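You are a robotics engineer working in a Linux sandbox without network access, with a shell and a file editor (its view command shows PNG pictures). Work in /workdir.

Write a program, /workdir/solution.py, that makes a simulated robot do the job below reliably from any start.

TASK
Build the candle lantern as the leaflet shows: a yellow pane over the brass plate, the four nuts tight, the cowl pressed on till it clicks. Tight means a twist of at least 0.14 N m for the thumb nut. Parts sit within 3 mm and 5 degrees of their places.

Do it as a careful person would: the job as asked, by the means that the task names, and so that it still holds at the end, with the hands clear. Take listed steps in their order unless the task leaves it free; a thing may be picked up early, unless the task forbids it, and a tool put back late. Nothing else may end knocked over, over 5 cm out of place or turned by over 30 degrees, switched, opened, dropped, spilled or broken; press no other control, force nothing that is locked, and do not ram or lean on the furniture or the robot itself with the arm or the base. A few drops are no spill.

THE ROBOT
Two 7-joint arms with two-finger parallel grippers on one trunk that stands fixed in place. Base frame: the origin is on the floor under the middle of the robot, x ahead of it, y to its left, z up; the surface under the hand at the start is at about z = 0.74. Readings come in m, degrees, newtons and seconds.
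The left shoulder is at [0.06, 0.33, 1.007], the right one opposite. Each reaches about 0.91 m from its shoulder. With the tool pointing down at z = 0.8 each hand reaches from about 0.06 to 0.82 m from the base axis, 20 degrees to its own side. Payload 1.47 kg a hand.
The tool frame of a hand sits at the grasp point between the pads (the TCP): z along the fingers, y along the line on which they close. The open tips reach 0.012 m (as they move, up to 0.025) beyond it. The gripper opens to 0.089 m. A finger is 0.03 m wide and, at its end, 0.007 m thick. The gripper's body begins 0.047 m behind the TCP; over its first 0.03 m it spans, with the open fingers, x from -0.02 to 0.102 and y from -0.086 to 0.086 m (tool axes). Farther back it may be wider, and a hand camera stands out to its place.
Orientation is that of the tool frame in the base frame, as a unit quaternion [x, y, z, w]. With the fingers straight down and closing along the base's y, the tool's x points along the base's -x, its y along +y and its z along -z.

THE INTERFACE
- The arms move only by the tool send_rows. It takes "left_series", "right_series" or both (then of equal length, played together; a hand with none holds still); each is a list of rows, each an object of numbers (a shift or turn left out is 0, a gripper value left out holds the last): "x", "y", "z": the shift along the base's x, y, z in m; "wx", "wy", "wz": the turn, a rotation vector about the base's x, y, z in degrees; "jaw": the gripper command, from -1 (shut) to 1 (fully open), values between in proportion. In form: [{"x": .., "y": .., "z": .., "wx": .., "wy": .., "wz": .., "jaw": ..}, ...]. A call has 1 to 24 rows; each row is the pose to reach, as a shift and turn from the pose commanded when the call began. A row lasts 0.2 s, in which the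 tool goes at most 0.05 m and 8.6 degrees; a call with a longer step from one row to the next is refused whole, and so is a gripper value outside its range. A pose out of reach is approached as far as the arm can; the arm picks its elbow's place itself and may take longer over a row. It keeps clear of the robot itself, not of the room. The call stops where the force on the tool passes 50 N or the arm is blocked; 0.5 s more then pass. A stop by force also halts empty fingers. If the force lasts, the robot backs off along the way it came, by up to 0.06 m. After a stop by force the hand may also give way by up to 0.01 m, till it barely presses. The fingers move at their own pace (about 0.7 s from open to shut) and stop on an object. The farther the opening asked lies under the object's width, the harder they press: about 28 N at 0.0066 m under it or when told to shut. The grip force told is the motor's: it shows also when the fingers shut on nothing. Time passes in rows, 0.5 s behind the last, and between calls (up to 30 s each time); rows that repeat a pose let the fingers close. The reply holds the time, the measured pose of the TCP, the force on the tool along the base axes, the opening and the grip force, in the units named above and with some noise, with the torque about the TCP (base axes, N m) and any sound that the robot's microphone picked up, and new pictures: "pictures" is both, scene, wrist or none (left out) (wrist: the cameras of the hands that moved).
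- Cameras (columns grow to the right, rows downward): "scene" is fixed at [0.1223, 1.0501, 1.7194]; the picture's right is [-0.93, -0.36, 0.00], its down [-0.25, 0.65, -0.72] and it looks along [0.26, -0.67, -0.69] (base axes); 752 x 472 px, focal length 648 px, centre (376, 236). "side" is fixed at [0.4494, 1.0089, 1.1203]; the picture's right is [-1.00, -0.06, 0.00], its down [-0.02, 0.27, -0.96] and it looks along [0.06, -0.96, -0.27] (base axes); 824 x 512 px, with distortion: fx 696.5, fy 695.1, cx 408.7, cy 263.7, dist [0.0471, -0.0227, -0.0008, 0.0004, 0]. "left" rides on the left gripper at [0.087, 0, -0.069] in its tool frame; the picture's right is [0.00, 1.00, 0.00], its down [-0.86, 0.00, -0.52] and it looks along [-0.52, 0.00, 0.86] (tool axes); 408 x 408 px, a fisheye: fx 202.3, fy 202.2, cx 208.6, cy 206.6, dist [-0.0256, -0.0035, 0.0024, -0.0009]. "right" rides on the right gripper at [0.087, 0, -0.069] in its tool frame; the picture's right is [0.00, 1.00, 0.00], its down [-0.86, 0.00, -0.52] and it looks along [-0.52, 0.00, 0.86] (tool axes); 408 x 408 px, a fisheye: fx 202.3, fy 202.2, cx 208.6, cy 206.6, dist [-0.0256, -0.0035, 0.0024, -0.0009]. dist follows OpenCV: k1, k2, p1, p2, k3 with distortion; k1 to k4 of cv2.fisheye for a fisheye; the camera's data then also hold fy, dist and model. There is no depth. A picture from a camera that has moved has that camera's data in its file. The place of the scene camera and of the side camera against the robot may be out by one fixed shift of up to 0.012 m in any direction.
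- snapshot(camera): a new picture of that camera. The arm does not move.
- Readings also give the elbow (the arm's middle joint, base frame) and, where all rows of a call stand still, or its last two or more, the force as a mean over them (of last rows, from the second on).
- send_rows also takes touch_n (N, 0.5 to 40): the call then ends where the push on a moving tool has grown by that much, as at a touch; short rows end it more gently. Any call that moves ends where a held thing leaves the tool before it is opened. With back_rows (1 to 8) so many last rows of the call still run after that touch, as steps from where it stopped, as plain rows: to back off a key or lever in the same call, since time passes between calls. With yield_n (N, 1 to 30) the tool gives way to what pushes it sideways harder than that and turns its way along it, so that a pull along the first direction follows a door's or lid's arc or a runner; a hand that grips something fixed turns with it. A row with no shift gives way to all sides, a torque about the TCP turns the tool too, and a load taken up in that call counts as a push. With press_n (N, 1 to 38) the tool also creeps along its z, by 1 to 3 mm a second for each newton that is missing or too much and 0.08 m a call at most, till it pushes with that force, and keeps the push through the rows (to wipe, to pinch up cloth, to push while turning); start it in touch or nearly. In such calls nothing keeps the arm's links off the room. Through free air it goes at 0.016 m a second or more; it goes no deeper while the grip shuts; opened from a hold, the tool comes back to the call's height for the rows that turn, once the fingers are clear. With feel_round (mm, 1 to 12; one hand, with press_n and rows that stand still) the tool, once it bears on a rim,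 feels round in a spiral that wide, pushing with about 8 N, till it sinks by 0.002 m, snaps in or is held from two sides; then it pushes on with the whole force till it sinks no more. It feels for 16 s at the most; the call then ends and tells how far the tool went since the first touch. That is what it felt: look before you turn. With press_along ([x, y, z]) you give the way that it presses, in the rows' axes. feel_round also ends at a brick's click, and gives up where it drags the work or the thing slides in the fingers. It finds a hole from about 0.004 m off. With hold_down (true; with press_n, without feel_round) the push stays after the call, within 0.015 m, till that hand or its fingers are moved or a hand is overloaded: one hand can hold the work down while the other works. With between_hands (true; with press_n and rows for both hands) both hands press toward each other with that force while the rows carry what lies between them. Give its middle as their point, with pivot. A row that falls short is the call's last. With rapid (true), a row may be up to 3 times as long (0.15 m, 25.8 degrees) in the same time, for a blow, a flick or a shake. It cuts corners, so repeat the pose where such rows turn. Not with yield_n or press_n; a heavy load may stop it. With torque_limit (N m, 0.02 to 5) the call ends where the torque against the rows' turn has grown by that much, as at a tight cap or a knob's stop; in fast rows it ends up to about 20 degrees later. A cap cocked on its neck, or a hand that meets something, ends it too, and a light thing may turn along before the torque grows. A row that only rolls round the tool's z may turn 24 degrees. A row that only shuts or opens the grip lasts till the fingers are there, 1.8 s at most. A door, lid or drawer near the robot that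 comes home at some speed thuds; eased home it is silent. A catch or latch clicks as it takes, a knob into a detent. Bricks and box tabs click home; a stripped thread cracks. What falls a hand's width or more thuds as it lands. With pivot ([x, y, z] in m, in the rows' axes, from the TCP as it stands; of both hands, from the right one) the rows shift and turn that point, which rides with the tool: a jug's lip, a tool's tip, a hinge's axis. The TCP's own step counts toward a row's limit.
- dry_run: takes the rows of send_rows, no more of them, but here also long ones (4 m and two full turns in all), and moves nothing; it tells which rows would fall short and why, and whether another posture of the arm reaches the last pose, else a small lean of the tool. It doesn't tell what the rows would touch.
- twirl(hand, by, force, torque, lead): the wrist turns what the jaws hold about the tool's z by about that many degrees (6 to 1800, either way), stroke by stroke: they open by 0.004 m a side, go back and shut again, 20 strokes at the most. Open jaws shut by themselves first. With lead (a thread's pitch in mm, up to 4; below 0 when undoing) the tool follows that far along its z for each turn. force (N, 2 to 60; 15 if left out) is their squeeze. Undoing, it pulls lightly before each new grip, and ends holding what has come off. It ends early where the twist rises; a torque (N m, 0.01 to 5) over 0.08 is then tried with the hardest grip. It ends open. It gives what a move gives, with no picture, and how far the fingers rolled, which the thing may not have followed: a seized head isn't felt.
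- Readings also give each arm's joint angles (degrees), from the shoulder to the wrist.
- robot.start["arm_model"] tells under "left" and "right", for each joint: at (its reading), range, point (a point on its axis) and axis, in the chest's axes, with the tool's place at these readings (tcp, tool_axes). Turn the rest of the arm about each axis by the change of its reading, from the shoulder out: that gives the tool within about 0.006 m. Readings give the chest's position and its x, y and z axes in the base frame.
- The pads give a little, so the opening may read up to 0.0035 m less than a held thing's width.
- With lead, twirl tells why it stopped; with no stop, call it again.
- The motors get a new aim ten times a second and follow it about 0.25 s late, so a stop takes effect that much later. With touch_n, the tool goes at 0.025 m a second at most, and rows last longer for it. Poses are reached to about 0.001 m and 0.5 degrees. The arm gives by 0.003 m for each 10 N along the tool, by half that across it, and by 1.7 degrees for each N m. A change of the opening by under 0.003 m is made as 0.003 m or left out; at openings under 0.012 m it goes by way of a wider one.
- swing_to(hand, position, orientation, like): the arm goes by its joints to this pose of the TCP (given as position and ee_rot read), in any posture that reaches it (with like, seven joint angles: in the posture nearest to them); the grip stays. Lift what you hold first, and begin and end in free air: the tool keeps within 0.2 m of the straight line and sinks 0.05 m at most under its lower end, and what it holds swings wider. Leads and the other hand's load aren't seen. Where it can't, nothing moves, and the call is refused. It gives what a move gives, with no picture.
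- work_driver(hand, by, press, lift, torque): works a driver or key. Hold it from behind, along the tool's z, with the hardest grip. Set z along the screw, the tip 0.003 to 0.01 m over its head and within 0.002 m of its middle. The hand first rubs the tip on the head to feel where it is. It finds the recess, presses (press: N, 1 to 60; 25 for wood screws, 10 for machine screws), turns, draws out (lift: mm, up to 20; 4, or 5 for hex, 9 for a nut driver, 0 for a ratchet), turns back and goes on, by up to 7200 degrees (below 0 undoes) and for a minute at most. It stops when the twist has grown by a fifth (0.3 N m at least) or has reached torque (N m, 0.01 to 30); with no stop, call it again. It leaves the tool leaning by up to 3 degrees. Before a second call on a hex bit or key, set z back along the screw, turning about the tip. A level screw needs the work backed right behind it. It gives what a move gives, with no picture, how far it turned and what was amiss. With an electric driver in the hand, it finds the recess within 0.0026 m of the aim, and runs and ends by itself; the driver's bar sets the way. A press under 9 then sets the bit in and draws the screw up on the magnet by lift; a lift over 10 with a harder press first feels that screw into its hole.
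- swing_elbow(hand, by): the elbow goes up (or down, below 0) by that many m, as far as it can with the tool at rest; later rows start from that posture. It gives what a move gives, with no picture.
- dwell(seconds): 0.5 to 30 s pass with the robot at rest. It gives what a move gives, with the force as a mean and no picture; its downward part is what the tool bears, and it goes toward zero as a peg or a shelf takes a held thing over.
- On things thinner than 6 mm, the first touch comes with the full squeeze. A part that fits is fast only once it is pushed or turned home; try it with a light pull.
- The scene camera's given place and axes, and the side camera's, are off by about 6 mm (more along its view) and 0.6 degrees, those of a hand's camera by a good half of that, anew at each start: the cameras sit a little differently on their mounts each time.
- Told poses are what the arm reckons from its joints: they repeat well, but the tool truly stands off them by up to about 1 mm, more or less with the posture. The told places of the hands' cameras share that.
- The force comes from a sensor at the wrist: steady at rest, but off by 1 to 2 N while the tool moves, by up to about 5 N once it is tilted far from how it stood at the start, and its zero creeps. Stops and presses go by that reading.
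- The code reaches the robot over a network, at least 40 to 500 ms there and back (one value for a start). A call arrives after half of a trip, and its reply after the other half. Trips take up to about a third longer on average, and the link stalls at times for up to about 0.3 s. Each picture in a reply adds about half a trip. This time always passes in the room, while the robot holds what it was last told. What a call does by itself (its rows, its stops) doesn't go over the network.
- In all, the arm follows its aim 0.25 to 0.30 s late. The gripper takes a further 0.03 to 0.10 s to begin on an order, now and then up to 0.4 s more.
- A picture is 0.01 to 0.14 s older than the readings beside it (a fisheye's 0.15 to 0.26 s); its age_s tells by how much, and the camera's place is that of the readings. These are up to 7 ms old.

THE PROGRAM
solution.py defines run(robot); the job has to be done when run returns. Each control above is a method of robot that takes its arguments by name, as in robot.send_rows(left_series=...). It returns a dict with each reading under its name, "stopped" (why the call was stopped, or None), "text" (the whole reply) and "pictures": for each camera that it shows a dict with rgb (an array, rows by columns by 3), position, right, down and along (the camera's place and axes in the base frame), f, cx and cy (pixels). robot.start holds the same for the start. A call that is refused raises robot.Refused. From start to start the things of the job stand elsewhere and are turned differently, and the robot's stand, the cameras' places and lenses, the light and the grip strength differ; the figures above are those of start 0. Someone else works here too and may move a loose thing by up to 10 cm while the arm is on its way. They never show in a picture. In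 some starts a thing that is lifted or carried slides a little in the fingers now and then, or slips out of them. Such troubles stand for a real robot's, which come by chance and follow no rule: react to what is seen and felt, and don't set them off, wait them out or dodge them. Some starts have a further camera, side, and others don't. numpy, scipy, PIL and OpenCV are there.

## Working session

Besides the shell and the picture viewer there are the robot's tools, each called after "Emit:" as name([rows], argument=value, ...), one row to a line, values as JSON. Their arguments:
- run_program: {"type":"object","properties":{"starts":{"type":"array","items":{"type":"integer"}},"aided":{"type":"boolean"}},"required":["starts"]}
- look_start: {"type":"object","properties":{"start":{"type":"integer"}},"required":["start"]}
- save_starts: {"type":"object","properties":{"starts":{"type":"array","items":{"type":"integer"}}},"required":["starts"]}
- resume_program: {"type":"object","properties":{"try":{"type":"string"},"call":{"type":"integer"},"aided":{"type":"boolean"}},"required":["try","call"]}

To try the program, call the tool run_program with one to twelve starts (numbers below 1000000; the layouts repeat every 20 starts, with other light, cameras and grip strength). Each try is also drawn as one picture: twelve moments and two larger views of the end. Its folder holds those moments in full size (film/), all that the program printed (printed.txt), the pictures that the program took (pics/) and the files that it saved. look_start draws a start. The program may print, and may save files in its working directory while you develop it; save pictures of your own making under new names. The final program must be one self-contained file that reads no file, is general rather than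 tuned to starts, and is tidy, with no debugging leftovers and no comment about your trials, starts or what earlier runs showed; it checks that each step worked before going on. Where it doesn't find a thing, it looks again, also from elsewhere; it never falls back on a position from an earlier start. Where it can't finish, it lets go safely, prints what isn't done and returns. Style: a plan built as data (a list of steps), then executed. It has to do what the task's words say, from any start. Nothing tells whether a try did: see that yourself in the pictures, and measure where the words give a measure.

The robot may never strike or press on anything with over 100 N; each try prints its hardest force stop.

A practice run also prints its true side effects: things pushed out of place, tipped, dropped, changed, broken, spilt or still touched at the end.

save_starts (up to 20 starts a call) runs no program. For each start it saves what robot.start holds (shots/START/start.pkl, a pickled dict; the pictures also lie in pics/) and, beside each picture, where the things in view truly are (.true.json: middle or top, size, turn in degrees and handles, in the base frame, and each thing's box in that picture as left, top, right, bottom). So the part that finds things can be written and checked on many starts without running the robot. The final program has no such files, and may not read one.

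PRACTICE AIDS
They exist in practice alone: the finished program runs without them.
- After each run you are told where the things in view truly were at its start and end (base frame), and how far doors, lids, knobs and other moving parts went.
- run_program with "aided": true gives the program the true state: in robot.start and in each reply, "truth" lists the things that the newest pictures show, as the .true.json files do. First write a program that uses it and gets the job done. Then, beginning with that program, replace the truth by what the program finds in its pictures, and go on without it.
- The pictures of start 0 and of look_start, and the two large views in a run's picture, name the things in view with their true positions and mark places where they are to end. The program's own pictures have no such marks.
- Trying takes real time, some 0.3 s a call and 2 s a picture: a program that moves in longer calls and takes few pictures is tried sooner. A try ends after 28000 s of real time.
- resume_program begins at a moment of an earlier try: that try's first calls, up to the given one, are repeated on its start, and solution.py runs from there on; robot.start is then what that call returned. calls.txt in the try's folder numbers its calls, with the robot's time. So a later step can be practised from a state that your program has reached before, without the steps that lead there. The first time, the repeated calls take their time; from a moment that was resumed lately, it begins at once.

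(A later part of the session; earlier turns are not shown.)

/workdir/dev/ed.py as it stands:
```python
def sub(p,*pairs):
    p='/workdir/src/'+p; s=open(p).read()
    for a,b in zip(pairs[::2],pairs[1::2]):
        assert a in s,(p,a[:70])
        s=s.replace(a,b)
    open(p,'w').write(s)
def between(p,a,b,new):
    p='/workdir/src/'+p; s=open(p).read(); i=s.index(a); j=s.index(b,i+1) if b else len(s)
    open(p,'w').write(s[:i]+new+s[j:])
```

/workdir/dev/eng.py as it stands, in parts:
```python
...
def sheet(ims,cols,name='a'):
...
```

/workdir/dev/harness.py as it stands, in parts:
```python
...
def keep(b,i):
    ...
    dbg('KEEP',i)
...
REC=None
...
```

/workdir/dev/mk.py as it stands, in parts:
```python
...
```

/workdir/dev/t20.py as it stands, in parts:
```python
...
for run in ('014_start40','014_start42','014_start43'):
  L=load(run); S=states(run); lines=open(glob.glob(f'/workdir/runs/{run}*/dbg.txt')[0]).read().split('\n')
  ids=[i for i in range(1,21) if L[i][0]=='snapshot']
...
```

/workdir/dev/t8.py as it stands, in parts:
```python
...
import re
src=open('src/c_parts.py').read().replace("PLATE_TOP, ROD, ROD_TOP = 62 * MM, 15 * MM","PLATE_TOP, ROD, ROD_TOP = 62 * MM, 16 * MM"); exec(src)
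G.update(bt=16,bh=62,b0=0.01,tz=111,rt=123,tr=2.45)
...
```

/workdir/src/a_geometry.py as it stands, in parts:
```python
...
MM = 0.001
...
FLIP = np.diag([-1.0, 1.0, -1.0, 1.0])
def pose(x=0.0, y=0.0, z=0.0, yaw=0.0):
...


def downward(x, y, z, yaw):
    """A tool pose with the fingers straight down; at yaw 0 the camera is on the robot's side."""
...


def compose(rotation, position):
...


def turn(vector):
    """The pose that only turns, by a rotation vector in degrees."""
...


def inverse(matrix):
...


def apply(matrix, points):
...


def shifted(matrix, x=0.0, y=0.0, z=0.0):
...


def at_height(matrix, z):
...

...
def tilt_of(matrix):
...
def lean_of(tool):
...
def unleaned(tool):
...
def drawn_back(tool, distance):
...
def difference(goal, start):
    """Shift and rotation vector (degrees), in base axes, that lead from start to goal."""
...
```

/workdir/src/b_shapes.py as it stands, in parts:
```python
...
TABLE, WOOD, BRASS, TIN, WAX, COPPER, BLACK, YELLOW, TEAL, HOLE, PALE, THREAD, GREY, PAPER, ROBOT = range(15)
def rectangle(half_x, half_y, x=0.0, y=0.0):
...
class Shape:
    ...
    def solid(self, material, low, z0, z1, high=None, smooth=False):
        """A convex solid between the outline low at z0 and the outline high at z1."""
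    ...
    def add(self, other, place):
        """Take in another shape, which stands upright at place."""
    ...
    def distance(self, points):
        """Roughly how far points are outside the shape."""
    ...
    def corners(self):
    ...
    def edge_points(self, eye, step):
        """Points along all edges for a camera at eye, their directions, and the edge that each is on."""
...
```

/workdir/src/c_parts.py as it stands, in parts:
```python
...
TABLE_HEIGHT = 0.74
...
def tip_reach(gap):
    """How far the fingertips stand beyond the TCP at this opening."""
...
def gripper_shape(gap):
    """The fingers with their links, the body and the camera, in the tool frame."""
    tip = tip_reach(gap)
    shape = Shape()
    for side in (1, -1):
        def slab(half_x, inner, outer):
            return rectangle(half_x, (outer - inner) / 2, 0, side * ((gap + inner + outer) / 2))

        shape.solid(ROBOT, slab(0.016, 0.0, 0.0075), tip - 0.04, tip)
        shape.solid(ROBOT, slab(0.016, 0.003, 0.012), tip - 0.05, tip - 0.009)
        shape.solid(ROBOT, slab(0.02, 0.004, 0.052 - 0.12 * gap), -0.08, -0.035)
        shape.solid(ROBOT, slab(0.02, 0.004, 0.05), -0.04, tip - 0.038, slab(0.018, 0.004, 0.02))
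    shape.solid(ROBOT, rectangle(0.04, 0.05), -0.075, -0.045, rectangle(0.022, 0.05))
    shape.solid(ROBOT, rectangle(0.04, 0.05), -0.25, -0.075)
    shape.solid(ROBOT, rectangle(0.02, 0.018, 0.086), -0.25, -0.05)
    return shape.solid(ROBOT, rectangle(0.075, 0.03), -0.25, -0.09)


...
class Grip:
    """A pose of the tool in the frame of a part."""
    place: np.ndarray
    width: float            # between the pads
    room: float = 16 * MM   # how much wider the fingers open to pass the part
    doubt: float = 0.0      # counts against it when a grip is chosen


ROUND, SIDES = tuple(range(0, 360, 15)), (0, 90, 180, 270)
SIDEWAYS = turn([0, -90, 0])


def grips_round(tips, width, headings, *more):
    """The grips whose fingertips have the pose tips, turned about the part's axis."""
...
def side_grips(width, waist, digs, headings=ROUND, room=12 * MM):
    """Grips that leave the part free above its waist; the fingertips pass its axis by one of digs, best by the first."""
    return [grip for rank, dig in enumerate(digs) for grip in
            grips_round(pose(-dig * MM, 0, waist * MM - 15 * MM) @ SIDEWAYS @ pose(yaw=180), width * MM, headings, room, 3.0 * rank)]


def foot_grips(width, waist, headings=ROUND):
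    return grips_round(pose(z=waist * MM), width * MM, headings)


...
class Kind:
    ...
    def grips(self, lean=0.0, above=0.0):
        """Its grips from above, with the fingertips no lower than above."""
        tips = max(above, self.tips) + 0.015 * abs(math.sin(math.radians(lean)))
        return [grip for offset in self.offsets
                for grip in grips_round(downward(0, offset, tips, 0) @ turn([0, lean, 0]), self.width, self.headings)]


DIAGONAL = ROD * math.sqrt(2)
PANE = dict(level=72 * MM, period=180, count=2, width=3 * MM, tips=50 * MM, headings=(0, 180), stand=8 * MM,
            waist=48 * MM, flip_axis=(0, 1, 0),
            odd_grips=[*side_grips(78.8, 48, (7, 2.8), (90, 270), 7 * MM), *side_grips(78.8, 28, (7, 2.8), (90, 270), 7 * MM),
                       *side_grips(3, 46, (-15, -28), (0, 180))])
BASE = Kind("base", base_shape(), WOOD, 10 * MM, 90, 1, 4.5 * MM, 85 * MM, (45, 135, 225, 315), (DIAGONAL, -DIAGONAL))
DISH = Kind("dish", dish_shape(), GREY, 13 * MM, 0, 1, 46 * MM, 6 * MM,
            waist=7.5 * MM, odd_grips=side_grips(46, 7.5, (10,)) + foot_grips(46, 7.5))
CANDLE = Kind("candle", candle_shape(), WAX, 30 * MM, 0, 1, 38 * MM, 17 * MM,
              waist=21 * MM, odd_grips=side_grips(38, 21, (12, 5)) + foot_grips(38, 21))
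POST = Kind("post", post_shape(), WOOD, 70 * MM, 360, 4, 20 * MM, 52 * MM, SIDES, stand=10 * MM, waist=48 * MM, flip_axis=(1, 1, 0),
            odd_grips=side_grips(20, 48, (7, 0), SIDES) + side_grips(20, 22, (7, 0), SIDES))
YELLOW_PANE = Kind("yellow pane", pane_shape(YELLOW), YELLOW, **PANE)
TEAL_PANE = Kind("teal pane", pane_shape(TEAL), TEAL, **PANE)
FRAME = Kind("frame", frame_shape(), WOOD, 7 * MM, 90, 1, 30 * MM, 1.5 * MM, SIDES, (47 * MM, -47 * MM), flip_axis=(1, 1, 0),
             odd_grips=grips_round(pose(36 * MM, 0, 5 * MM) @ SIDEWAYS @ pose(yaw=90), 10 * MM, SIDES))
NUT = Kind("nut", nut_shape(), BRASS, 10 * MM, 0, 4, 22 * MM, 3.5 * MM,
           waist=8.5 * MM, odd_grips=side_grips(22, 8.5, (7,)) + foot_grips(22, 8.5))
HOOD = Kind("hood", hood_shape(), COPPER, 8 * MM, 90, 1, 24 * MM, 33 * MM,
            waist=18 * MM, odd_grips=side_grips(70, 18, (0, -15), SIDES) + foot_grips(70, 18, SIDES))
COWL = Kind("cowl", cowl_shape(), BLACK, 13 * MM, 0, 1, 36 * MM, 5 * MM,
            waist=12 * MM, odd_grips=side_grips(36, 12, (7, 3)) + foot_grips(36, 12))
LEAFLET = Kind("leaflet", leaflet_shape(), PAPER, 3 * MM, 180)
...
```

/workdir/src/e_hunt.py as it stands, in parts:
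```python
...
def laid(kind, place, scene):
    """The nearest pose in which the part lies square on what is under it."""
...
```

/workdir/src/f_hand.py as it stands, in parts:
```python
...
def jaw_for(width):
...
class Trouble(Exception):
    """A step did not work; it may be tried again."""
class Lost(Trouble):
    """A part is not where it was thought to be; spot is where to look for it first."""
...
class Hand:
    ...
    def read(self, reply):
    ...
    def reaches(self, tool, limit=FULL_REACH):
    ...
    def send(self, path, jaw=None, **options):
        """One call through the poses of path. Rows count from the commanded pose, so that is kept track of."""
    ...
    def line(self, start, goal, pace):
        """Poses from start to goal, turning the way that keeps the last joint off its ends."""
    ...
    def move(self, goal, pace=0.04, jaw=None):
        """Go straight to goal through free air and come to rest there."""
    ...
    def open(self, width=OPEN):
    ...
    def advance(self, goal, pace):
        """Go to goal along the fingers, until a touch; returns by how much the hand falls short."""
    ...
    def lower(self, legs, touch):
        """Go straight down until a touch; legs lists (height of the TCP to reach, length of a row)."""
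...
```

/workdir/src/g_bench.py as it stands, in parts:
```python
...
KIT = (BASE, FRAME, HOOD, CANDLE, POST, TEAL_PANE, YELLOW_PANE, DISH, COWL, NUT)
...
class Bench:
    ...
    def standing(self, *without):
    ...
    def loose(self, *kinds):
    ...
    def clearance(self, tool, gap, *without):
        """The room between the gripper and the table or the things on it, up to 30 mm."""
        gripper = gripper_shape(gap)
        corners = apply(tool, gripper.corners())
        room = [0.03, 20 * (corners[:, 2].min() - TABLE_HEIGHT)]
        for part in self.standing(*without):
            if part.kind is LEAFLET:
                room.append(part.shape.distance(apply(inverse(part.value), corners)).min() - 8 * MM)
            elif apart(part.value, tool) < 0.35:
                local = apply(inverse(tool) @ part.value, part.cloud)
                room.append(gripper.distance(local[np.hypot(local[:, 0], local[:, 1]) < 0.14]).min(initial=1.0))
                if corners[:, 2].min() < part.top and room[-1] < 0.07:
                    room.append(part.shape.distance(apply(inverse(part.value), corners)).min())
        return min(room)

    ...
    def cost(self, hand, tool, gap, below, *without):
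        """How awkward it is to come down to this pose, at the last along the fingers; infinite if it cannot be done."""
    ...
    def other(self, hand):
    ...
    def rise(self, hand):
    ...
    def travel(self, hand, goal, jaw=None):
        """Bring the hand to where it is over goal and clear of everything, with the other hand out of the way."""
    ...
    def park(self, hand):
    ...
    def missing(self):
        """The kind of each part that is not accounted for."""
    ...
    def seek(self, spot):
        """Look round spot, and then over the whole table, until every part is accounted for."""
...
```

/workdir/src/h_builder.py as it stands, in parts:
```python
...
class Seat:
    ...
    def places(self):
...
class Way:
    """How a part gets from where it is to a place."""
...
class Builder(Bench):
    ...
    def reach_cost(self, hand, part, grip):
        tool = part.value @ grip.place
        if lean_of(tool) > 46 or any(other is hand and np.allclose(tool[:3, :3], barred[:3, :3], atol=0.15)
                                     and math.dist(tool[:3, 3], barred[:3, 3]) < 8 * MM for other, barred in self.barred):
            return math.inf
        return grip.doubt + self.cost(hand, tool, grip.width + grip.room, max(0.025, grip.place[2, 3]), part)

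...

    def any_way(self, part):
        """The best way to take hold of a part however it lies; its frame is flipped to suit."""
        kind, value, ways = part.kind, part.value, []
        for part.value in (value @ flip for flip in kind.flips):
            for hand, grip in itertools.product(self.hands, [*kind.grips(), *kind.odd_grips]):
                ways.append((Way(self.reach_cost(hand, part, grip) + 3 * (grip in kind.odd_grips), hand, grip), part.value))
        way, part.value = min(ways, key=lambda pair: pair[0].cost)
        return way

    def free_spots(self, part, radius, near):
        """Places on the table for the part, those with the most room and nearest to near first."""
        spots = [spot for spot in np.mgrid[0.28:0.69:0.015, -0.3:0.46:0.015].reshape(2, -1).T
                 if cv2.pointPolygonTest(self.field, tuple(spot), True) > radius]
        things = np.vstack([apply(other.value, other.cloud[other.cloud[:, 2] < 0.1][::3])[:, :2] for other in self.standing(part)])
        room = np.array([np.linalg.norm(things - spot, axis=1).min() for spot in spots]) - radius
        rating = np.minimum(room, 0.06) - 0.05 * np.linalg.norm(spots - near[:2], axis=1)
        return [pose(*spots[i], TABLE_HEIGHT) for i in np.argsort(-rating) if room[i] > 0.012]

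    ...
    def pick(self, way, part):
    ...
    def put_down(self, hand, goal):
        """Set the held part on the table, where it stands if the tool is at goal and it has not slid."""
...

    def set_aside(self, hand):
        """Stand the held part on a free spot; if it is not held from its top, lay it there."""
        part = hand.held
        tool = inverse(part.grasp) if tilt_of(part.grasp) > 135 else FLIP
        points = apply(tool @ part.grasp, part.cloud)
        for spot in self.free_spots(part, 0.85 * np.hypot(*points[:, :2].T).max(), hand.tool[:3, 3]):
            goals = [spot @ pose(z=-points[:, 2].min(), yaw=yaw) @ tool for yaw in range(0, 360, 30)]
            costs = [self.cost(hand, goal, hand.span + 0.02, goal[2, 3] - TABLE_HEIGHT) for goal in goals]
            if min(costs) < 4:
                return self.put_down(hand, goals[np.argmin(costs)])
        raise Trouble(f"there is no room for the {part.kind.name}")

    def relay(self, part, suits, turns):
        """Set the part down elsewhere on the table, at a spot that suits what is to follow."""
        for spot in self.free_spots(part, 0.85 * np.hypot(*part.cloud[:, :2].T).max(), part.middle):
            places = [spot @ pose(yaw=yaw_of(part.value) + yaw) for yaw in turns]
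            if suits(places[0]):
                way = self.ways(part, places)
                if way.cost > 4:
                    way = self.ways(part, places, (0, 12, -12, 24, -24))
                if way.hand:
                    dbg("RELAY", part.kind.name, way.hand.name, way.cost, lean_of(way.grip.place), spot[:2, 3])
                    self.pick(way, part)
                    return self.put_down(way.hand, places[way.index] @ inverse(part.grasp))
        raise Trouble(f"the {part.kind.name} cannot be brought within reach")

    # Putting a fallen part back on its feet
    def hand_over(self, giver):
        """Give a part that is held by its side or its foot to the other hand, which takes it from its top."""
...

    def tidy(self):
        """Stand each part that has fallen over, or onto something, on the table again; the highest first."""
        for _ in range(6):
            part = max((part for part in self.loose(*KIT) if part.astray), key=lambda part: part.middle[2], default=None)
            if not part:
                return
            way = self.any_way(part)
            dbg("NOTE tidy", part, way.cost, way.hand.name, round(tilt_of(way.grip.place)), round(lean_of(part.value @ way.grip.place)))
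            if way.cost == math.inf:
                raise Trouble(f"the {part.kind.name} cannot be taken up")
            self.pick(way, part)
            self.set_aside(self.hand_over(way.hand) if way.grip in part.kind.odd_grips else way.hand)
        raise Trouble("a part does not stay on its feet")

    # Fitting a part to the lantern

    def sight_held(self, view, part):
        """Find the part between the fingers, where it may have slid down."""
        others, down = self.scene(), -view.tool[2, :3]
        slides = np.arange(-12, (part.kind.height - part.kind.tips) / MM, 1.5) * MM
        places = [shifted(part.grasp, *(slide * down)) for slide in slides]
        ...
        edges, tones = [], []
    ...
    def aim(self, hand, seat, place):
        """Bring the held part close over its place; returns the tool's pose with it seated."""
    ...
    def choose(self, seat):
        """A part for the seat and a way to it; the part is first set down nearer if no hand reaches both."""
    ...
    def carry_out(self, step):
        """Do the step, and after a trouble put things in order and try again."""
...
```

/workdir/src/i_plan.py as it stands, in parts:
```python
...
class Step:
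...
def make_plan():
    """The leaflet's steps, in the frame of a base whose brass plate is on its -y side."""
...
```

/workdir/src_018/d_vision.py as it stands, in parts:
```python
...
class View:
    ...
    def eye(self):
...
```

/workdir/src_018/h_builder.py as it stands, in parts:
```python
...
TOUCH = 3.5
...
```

```bash
cd /workdir && grep -H "RELAY" runs/01[4-8]*/dbg.txt runs/020*/dbg.txt | sed -E 's#runs/##; s#/dbg.txt##; s/ +/ /g' | cut -c1-110; grep -h "hanging\|lean" src/*.py | wc -l
```

```text
014_start41:20: RELAY base left 2.351 0 [ 0.36 -0.06]
017_start44:20: RELAY base left 1.452 0 [0.61 0.09]
017_start44:533: RELAY nut left 3.524 12 [0.51 0. ]
017_start44:649: RELAY nut right 1.885 12 [ 0.69 -0.27]
017_start44:764: RELAY hood right 0.7087 0 [ 0.48 -0.21]
017_start44:843: RELAY cowl right 0.6912 0 [ 0.51 -0.2 ]
017_start46:714: RELAY nut right 4.297 24 [ 0.67 -0.08]
017_start47:579: RELAY nut right 0.6906 0 [ 0.42 -0.27]
017_start47:607: RELAY nut right 0.6841 0 [ 0.42 -0.27]
017_start49:748: RELAY cowl right 0.6884 0 [ 0.51 -0.2 ]
017_start50:20: RELAY base left 0.7109 0 [0.64 0.2 ]
017_start51:665: RELAY hood right 0.6967 0 [ 0.51 -0.2 ]
017_start53:875: RELAY cowl right 6.663 24 [ 0.69 -0.08]
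017_start54:20: RELAY base right 0.6877 0 [ 0.55 -0.02]
017_start54:184: RELAY post left 1.906 12 [0.34 0.32]
017_start54:612: RELAY nut right 1.885 12 [ 0.28 -0.3 ]
017_start61:20: RELAY base left 2.554 0 [0.59 0.09]
018_start50:23: RELAY base left 0.7081 0 [0.62 0.2 ]
018_start50:61: RELAY base left 0.6957 0 [0.62 0.2 ]
018_start50:89: RELAY base left 0.6957 0 [0.62 0.2 ]
018_start53:871: RELAY cowl right 6.663 24 [ 0.69 -0.08]
018_start61:23: RELAY base left 2.59 0 [0.59 0.09]
018_start61:770: RELAY nut right 3.119 24 [ 0.62 -0.08]
018_start61:983: RELAY hood right 0.6991 0 [ 0.49 -0.2 ]
018_start61:1009: RELAY hood right 0.6846 0 [ 0.49 -0.2 ]
018_start61:1047: RELAY cowl right 3.816 24 [ 0.62 -0.06]
018_start64:23: RELAY base left 1.457 0 [0.61 0.09]
018_start64:596: RELAY nut left 3.365 12 [0.51 0.02]
018_start64:713: RELAY nut right 1.885 12 [ 0.69 -0.27]
020_start60:332: RELAY nut left 1.935 12 [0.69 0.03]
020_start62:565: RELAY nut right 0.7339 0 [ 0.58 -0.14]
020_start67:342: RELAY nut right 0.6901 0 [ 0.42 -0.27]
020_start69:333: RELAY cowl right 0.6879 0 [ 0.52 -0.2 ]
35
```

```bash
cd /workdir && cat > /tmp/e.py <<'E'
exec(open('/workdir/dev/ed.py').read())
sub('c_parts.py',
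"shape.solid(ROBOT, rectangle(0.075, 0.03), -0.25, -0.09)","shape.solid(ROBOT, rectangle(0.068, 0.03, 0.008), -0.25, -0.09)",
"""    doubt: float = 0.0      # counts against it when a grip is chosen
""","""    doubt: float = 0.0      # counts against it when a grip is chosen


def can_stand(tool, width):
    \"\"\"Whether a part can be stood on the table by a tool that has this pose in the part's frame.\"\"\"
    return lean_of(tool) < MOST_LEAN and apply(tool, gripper_shape(width).corners())[:, 2].min() > -5 * MM
""",
"ROUND, SIDES = tuple(range(0, 360, 15)), (0, 90, 180, 270)\n","ROUND, SIDES = tuple(range(0, 360, 15)), (0, 90, 180, 270)\nMOST_LEAN = 46.0\n",
"headings, room, 3.0 * rank)]","headings, room, 3.0 + 3 * rank)]",
"return grips_round(pose(z=waist * MM), width * MM, headings)","return grips_round(pose(z=waist * MM), width * MM, headings, 16 * MM, 3.0)",
"@ pose(yaw=90), 10 * MM, SIDES))","@ pose(yaw=90), 10 * MM, SIDES, 16 * MM, 3.0))",
"""self.width, self.headings)]

""","""self.width, self.headings)]

    @functools.cached_property
    def pinches(self):
        \"\"\"Grips from every direction on any two of its sides, for where there is no room for the others.\"\"\"
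        grips, points, room = [], self.shape.edge_points(self.centre, MM)[0], 8 * MM
        for heading, angle in itertools.product(SIDES if self.period else ROUND[::2], ROUND):
            frame = pose(yaw=heading) @ turn([0, angle, 0])
            local = apply(inverse(frame), points)
            width = round(np.ptp(local[:, 1]), 4)
            x, _, z = local[np.abs(local[:, 1]) > width / 2 - 0.2 * MM].T       # what the pads can touch
            offsets = np.linspace(x.min() - 2 * MM, x.max() + 2 * MM, 3 + int(np.ptp(x) / 0.03))
            for offset, dig in itertools.product(offsets, (20, 13, 7)):
                padded = np.abs(x - offset) < 14 * MM
                place = frame @ pose(offset, 0, z[padded].min(initial=1.0) + dig * MM - tip_reach(width))
                if padded.any() and width < 0.08 and gripper_shape(width + room).distance(apply(inverse(place), points[::4])).min() > MM:
                    grips.append(Grip(place, width, room, 17 - dig / 4 + 2 * (offset in offsets[[0, -1]]) - 4 * can_stand(place, width)))
        return sorted(grips, key=lambda grip: grip.doubt)

""")
sub('g_bench.py',
"""        for part in self.standing(*without):
            if part.kind is LEAFLET:""","""        for part in self.standing(*without):
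            if min(room) < 0:
                break
            if part.kind is LEAFLET:""")
sub('h_builder.py',"lean_of(tool) > 46 or any(other is hand and np.allclose(tool[:3, :3], barred[:3, :3], atol=0.15)\n                                     and",
"lean_of(tool) > MOST_LEAN or any(other is hand and np.allclose(tool[:3, :3], barred[:3, :3], atol=0.15)\n                                            and")
between('h_builder.py',"    def any_way","    def free_spots",'''    def any_way(self, part):
        """The best way to take hold of a part however it lies; its frame is flipped to suit."""
        kind, best, values = part.kind, Way(math.inf), [part.value @ flip for flip in part.kind.flips]
        for grip, index, hand in itertools.product([*kind.grips(), *kind.odd_grips, *kind.pinches], range(len(values)), self.hands):
            part.value = values[index]
            if grip.doubt + lean_of(part.value @ grip.place) / 10 < best.cost:
                best = min(best, Way(self.reach_cost(hand, part, grip), hand, grip, index), key=lambda way: way.cost)
        part.value = values[best.index]
        return best

''')
between('h_builder.py',"    def set_aside","    def relay",'''    def set_aside(self, hand):
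        """Stand the held part on a free spot; if the grip does not allow that, lay it there."""
        part = hand.held
        place = np.eye(4) if can_stand(inverse(part.grasp), hand.span) else laid(part.kind, FLIP @ part.grasp, [])
        tool, points = place @ inverse(part.grasp), apply(place, part.cloud)
        lowest = min(points[:, 2].min(), apply(tool, gripper_shape(hand.span + 0.02).corners())[:, 2].min() - 0.2 * MM)
        tool, points = shifted(tool, *-points.mean(0)[:2], -lowest), points - points.mean(0)
        for spot in self.free_spots(part, 0.85 * np.hypot(*points[:, :2].T).max(), hand.tool[:3, 3]):
            goals = [spot @ pose(yaw=yaw) @ tool for yaw in range(0, 360, 30)]
            costs = [self.cost(hand, goal, hand.span + 0.02, tool[2, 3]) for goal in goals]
            if min(costs) < 4 + lean_of(tool) / 10:
                return self.put_down(hand, goals[np.argmin(costs)])
        raise Trouble(f"there is no room for the {part.kind.name}")

''')
sub('h_builder.py','''        raise Trouble(f"the {part.kind.name} cannot be brought within reach")
''','''        if not self.retrieve(part):
            raise Trouble(f"the {part.kind.name} cannot be brought within reach")
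''')
between('h_builder.py',"    def tidy","    # Fitting a part",'''    def pulls(self, part):
        """Shifts along the table by which the part meets nothing and gains room, the best first."""
        own, middle = apply(part.value, part.cloud), part.middle
        things = np.vstack([apply(other.value, other.cloud) for other in self.standing(part)])
        things = things[np.linalg.norm(things - middle, axis=1) < 0.26]
        higher, low = things[:, 2] > own[:, 2:] + 2 * MM, things[:, 2] < TABLE_HEIGHT + 0.04

        def rating(shift):
            spot = (middle + shift)[:2]
            room = (np.linalg.norm(things[:, :2] - spot, axis=1) + 0.04 * low).min(initial=0.11)
            return min(room, 0.08 + cv2.pointPolygonTest(self.field, tuple(spot), True)) - 0.1 * np.linalg.norm(shift)

        shifts = []
        for heading in ROUND:
            along, across = pose(yaw=heading)[:3, :2].T
            ahead, aside = (things @ axis - (own @ axis)[:, None] for axis in (along, across))
            free = ahead[higher & (ahead > 2 * MM) & (np.abs(aside) < 2 * MM)].min(initial=0.13)
            shifts += [length * along for length in np.arange(0.02, free, 0.02)]
        return sorted((shift for shift in shifts if rating(shift) > rating(0 * shift)), key=rating, reverse=True)

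    def drag(self, part):
        """Pull a part into the open with the shut fingertips pressing on it; returns whether there was a way to."""
        points, normals = part.shape.surface
        tops = apply(part.value, points[normals @ part.value[2, :3] > 0.6][:12])
        tools = [downward(*top, yaw) @ turn([0, lean, 0]) @ pose(0.015 * np.sign(lean), 0, -tip_reach(0.0))
                 for top in tops for yaw in range(0, 360, 30) for lean in (0, 20, -20, 35, -35)]
        ways = [(self.cost(hand, tool, 0.0, 0.025, part), hand, tool) for tool in tools for hand in self.hands]
        ways = sorted((way for way in ways if way[0] < math.inf), key=lambda way: way[0])[:60]
        for shift, (_, hand, tool) in itertools.product(self.pulls(part)[:30], ways):
            path = [shifted(tool, *(share * shift)) for share in np.linspace(0, 1, 24)]
            if hand.reaches(path[-1]) and all(self.clearance(stage, 0.0, part) > 2 * MM for stage in path[::-3]):
                dbg("NOTE drag", part, hand.name, shift * 1000, round(lean_of(tool)))
                self.travel(hand, drawn_back(tool, 0.03), jaw=-1.0)
                hand.lower([(drawn_back(tool, 0.03)[2, 3], 0.01)], TOUCH)
                push = max(0.0, hand.force[2]) + 4.0
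                hand.advance(drawn_back(tool, -3 * MM), 2 * MM)
                hand.send([stage @ inverse(tool) @ hand.aim for stage in path], press_n=push, press_along=[0, 0, -1])
                self.rise(hand)
                self.parts.remove(part)
                self.seek(part.middle + shift)
                return True
        return False

    def retrieve(self, part):
        """Get the part into the open, and onto its feet if the grip allows; returns whether there was a way to."""
        way = self.any_way(part)
        if not way.hand:
            return self.drag(part)
        dbg("NOTE retrieve", part, way.cost, way.hand.name, "odd" if way.grip in part.kind.odd_grips else "", round(tilt_of(way.grip.place)), round(lean_of(part.value @ way.grip.place)))
        self.pick(way, part)
        self.set_aside(self.hand_over(way.hand) if way.grip in part.kind.odd_grips else way.hand)
        return True

    def tidy(self):
        """Stand the parts that have fallen over, or onto something, on the table again; the highest first."""
        for _ in range(8):
            fallen = sorted((part for part in self.loose(*KIT) if part.astray), key=lambda part: -part.middle[2])
            if not any(self.retrieve(part) for part in fallen):
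                return

''')
E
python /tmp/e.py && cat > dev/t38.py <<'E'
exec(open('/workdir/dev/t37.py').read().split("if __name__")[0])
class Stop(Exception): pass
def dbg(*a):
    if a[0]=='NOTE drag': print('   drag',*a[2:]); raise Stop
for s,n,b,p in fallen():
    if not p.astray: continue
    t0=time.time(); t=tilt_of(p.value); w=b.any_way(p)
    print(s,n,p.kind.name,f"t{t:.0f}",f"{w.cost:.0f} w{w.grip.width*1000:.0f} l{lean_of(p.value@w.grip.place):.0f} {'pinch' if w.grip in p.kind.pinches else ''} {can_stand(w.grip.place,w.grip.width)}" if w.hand else 'NONE',f"{time.time()-t0:.1f}s")
    if not w.hand:
        try: print('   no drag',len(b.pulls(p)),b.drag(p))
        except Stop: pass
        print(f"   {time.time()-t0:.1f}s")
E
python dev/t38.py
```

```text
Traceback (most recent call last):
  File "/workdir/dev/t38.py", line 1, in <module>
    exec(open('/workdir/dev/t37.py').read().split("if __name__")[0])
    ~~~~^^^^^^^^^^^^^^^^^^^^^^^^^^^^^^^^^^^^^^^^^^^^^^^^^^^^^^^^^^^^
  File "<string>", line 2
    exec(open('/workdir/dev/t31.py').read().split("
                                                  ^
SyntaxError: unterminated string literal (detected at line 2)
```

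```bash
cd /workdir && sed -i '1s/.*/exec(open("\/workdir\/dev\/t37.py").read().split("\\nif __name__")[0])/' dev/t38.py && python dev/t38.py
```

```text
60 84 post t84 20 w20 l8 pinch False 0.7s
60 106 post t90 5 w20 l0  False 0.0s
60 127 post t90 7 w20 l0  False 0.1s
60 174 yellow pane t45 18 w79 l15 pinch False 0.7s
60 194 yellow pane t0 9 w79 l0 pinch True 0.1s
60 215 teal pane t53 19 w79 l23 pinch False 0.6s
60 235 teal pane t76 6 w79 l14  False 0.0s
60 255 frame t8 1 w30 l8  True 0.1s
62 544 nut t132 8 w22 l42  False 0.3s
63 180 frame t8 2 w30 l8  True 0.0s
63 219 nut t90 4 w22 l0  False 0.0s
65 85 post t90 23 w20 l0 pinch False 0.7s
65 133 post t0 2 w20 l0  True 0.0s
65 178 yellow pane t90 9 w79 l0  False 0.0s
65 202 yellow pane t32 10 w79 l2 pinch True 0.1s
65 293 nut t180 4 w22 l0  False 0.1s
65 315 nut t90 7 w22 l0  False 0.0s
66 204 yellow pane t89 NONE 0.1s
   no drag 0 False
   1.8s
66 228 yellow pane t77 NONE 0.2s
   no drag 0 False
   2.2s
66 249 teal pane t64 7 w79 l26  False 0.0s
66 418 cowl t158 6 w36 l22  False 0.5s
67 40 dish t0 11 w46 l0  True 0.6s
67 63 candle t90 4 w38 l0  False 0.4s
67 85 post t82 5 w20 l8  False 0.0s
67 109 post t90 5 w20 l0  False 0.0s
67 176 yellow pane t60 7 w3 l30  False 0.0s
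67 196 yellow pane t86 NONE 0.1s
   drag left [10.   17.32  0.  ] 0
   1.1s
67 218 teal pane t79 NONE 0.2s
   no drag 0 False
   1.1s
67 238 teal pane t69 6 w79 l21  False 0.0s
67 262 frame t12 2 w30 l12  True 0.0s
67 287 nut t47 12 w22 l2 pinch True 0.0s
67 332 nut t113 8 w22 l23  False 0.0s
68 349 nut t90 NONE 0.2s
   drag left [-25.88 -96.59   0.  ] 0
   3.7s
68 372 nut t91 18 w22 l1 pinch False 0.2s
68 442 cowl t123 10 w36 l36  False 0.0s
69 83 post t28 9 w20 l3 pinch True 0.1s
69 104 post t90 14 w20 l45 pinch True 0.1s
69 126 post t78 20 w20 l31 pinch False 0.6s
69 148 post t79 29 w20 l46 pinch False 0.8s
69 174 yellow pane t4 1 w3 l4  True 0.0s
69 194 teal pane t0 1 w3 l0  True 0.0s
69 214 teal pane t84 5 w79 l10  False 0.0s
69 236 frame t8 1 w30 l8  True 0.0s
```

```bash
cd /workdir && cat > dev/t39.py <<'E'
exec(open("/workdir/dev/t37.py").read().split("\nif __name__")[0])
ims=[]
for s,n,b,p in fallen():
    if (s,n) not in [(66,204),(66,228),(67,196),(67,218)]: continue
    im=np.full((420,420,3),255,np.uint8); c=p.middle
    for q in b.parts:
        P=apply(q.value,q.cloud)
        for x,y,z in P[np.argsort(P[:,2])]:
            h=int(np.clip((z-.74)/0.03,0,1)*255)
            cv2.circle(im,(int(210-(y-c[1])*1100),int(210-(x-c[0])*1100)),1,(0,h,255-h) if q is p else (255-h,0,0),-1)
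    ims.append(im); print(s,n,(apply(p.value,p.shape.corners())[[0,1,12,13]]*1000-[0,0,740]).round().tolist())
sheet(ims,4)
E
python dev/t39.py
```

```text
66 204 [[571.0, 195.0, 26.0], [595.0, 131.0, 1.0], [491.0, 165.0, 27.0], [514.0, 101.0, 3.0]]
66 228 [[546.0, 106.0, 5.0], [489.0, 130.0, 44.0], [589.0, 177.0, 24.0], [532.0, 202.0, 63.0]]
67 196 [[569.0, 250.0, 0.0], [588.0, 181.0, 16.0], [486.0, 227.0, 5.0], [505.0, 159.0, 21.0]]
67 218 [[530.0, 258.0, 1.0], [591.0, 219.0, 10.0], [482.0, 188.0, 17.0], [543.0, 149.0, 26.0]]
```

View /workdir/dev/a.png

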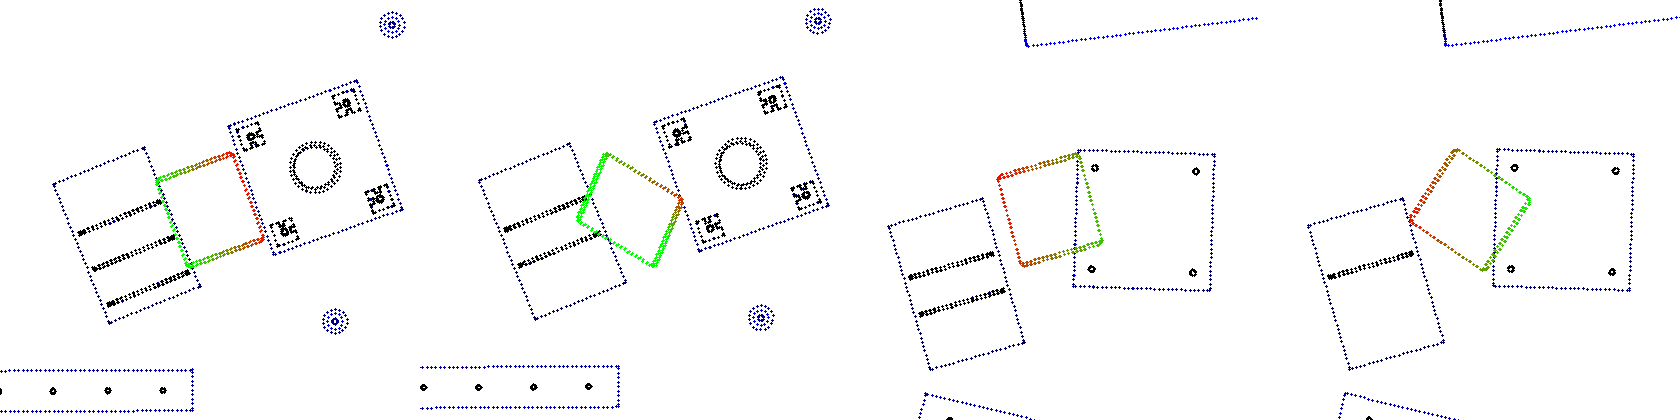

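```bash
cd /workdir && cat > /tmp/e.py <<'E'
exec(open('/workdir/dev/ed.py').read())
between('h_builder.py',"    def pulls","    def drag",'''    def pulls(self, part):
        """Shifts along the table by which the part gains room and at most brushes past things, the best first."""
        own, middle = apply(part.value, part.cloud), part.middle
        things = np.vstack([apply(other.value, other.cloud) for other in self.standing(part)])
        things = things[np.linalg.norm(things - middle, axis=1) < 0.26]
        higher, low = things[:, 2] > own[:, 2:] + 2 * MM, things[:, 2] < TABLE_HEIGHT + 0.04

        def room(spot):
            free = (np.linalg.norm(things[:, :2] - spot[:2], axis=1) + 0.04 * low).min(initial=0.11)
            return min(free, 0.08 + cv2.pointPolygonTest(self.field, tuple(spot[:2]), True))

        gains = []
        for along, across in (pose(yaw=heading)[:3, :2].T for heading in ROUND):
            ahead, aside = (things @ axis - (own @ axis)[:, None] for axis in (along, across))
            met = np.where(higher & (ahead > 0) & (np.abs(aside) < 2 * MM), ahead, np.inf).min(0)
            squarely = 1 - np.abs(aside.max(0) + aside.min(0)) / np.ptp(own @ across)
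            for length in np.arange(0.02, 0.13, 0.02):
                gain = room(middle + length * along) - room(middle) - 0.1 * length - 0.08 * squarely[met < length].max(initial=0)
                gains.append((gain, length * along))
        return [shift for gain, shift in sorted(gains, key=lambda pair: -pair[0]) if gain > 0]

''')
E
python /tmp/e.py && python dev/t38.py | grep -A2 NONE
```

```text
66 204 yellow pane t89 NONE 0.1s
   drag left [86.6 50.   0. ] 35
   2.1s
66 228 yellow pane t77 NONE 0.2s
   drag right [-115.91  -31.06    0.  ] 0
   2.4s
--
67 196 yellow pane t86 NONE 0.1s
   drag left [10.   17.32  0.  ] 0
   1.2s
67 218 teal pane t79 NONE 0.2s
   no drag 0 False
   1.3s
--
68 349 nut t90 NONE 0.2s
   drag left [-25.88 -96.59   0.  ] 0
   3.9s
```

```bash
cd /workdir && cat > dev/drop.py <<'E'

_rng=None
def rng_of(robot):
    global _rng
    if _rng is None: _rng=np.random.default_rng(int(abs(robot.start['left_position'][0])*1e5)+int(abs(robot.start['right_position'][1])*1e4)+int(np.asarray(robot.start['pictures']['scene']['rgb']).sum())%1000)
    return _rng
def _drop(b,hand,seat,place,tilt=0.7):
    rng,part=rng_of(b.robot),hand.held
    b.park(b.other(hand))
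    goal=at_height(b.base.value@place@inverse(part.value),hand.aim[2,3])
    if seat.kind in (NUT,HOOD,COWL,DISH,CANDLE) and rng.random()<tilt:
        hand.move(shifted(hand.aim,z=0.03)@turn([0,-rng.uniform(35,60),0])); goal=compose(hand.aim[:3,:3],goal[:3,3]+[0,0,0.03])
    path=hand.line(hand.aim,goal,0.04)[:20]; n=int(rng.integers(0,max(1,len(path)*2//3)))
    rows=[dict(zip(("x","y","z","wx","wy","wz"),np.concatenate(difference(g,hand.aim)).tolist())) for g in path[:n+2]]
    for r in rows[n:]: r['jaw']=jaw_for(part.kind.width+0.02)
    hand.held=None
    hand.read(b.robot.send_rows(**{hand.name+'_series':rows+rows[-1:]*2}))
    hand.move(unleaned(hand.tool))
    dbg('DROP made',part.kind.name,hand.tool[:3,3])
    raise Lost(f"made drop of {part.kind.name}",part,hand.tool[:3,3])
E
cat dev/drop.py > dev/x3.py; cat >> dev/x3.py <<'E'

def run(robot):
    b, plan = Builder(robot), make_plan()
    rng=rng_of(robot)
    for i,step in enumerate(plan[:2]):
        keep(b,i); b.carry_out(step)
    kinds=list(rng.permutation([DISH,CANDLE,POST,POST,YELLOW_PANE,TEAL_PANE,NUT,NUT,COWL,HOOD])[:5])
    for i,kind in enumerate(kinds):
        seat=next(s.arguments[0] for s in plan[2:] if s.arguments[0].kind is kind)
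        done=[]
        def act(b):
            if done: return
            way,part=b.choose(seat); b.pick(way,part); done.append(1)
            _drop(b,way.hand,seat,seat.places()[way.index],1.0)
        keep(b,100+i)
        try: b.carry_out(Step('x',act))
        except Trouble as e:
            print('FAILED',kind.name,e)
            for h in b.hands:
                if h.held: b.parts.remove(h.held); h.held=None; h.open()
                b.rise(h)
        print(kind.name,REC.n,'astray',[p.kind.name for p in b.loose(*KIT) if p.astray],'missing',[k.name for k in b.missing()])
    for hand in b.hands: b.park(hand)
E
cat dev/drop.py > dev/x4.py; cat >> dev/x4.py <<'E'

_insert=Builder.insert; _seen=set()
def _ins(b,hand,seat,place):
    if id(seat) not in _seen:
        _seen.add(id(seat))
        if rng_of(b.robot).random()<0.3: _drop(b,hand,seat,place)
    _insert(b,hand,seat,place)
Builder.insert=_ins
E
python dev/mk.py x3
```

```text
(no output)
```

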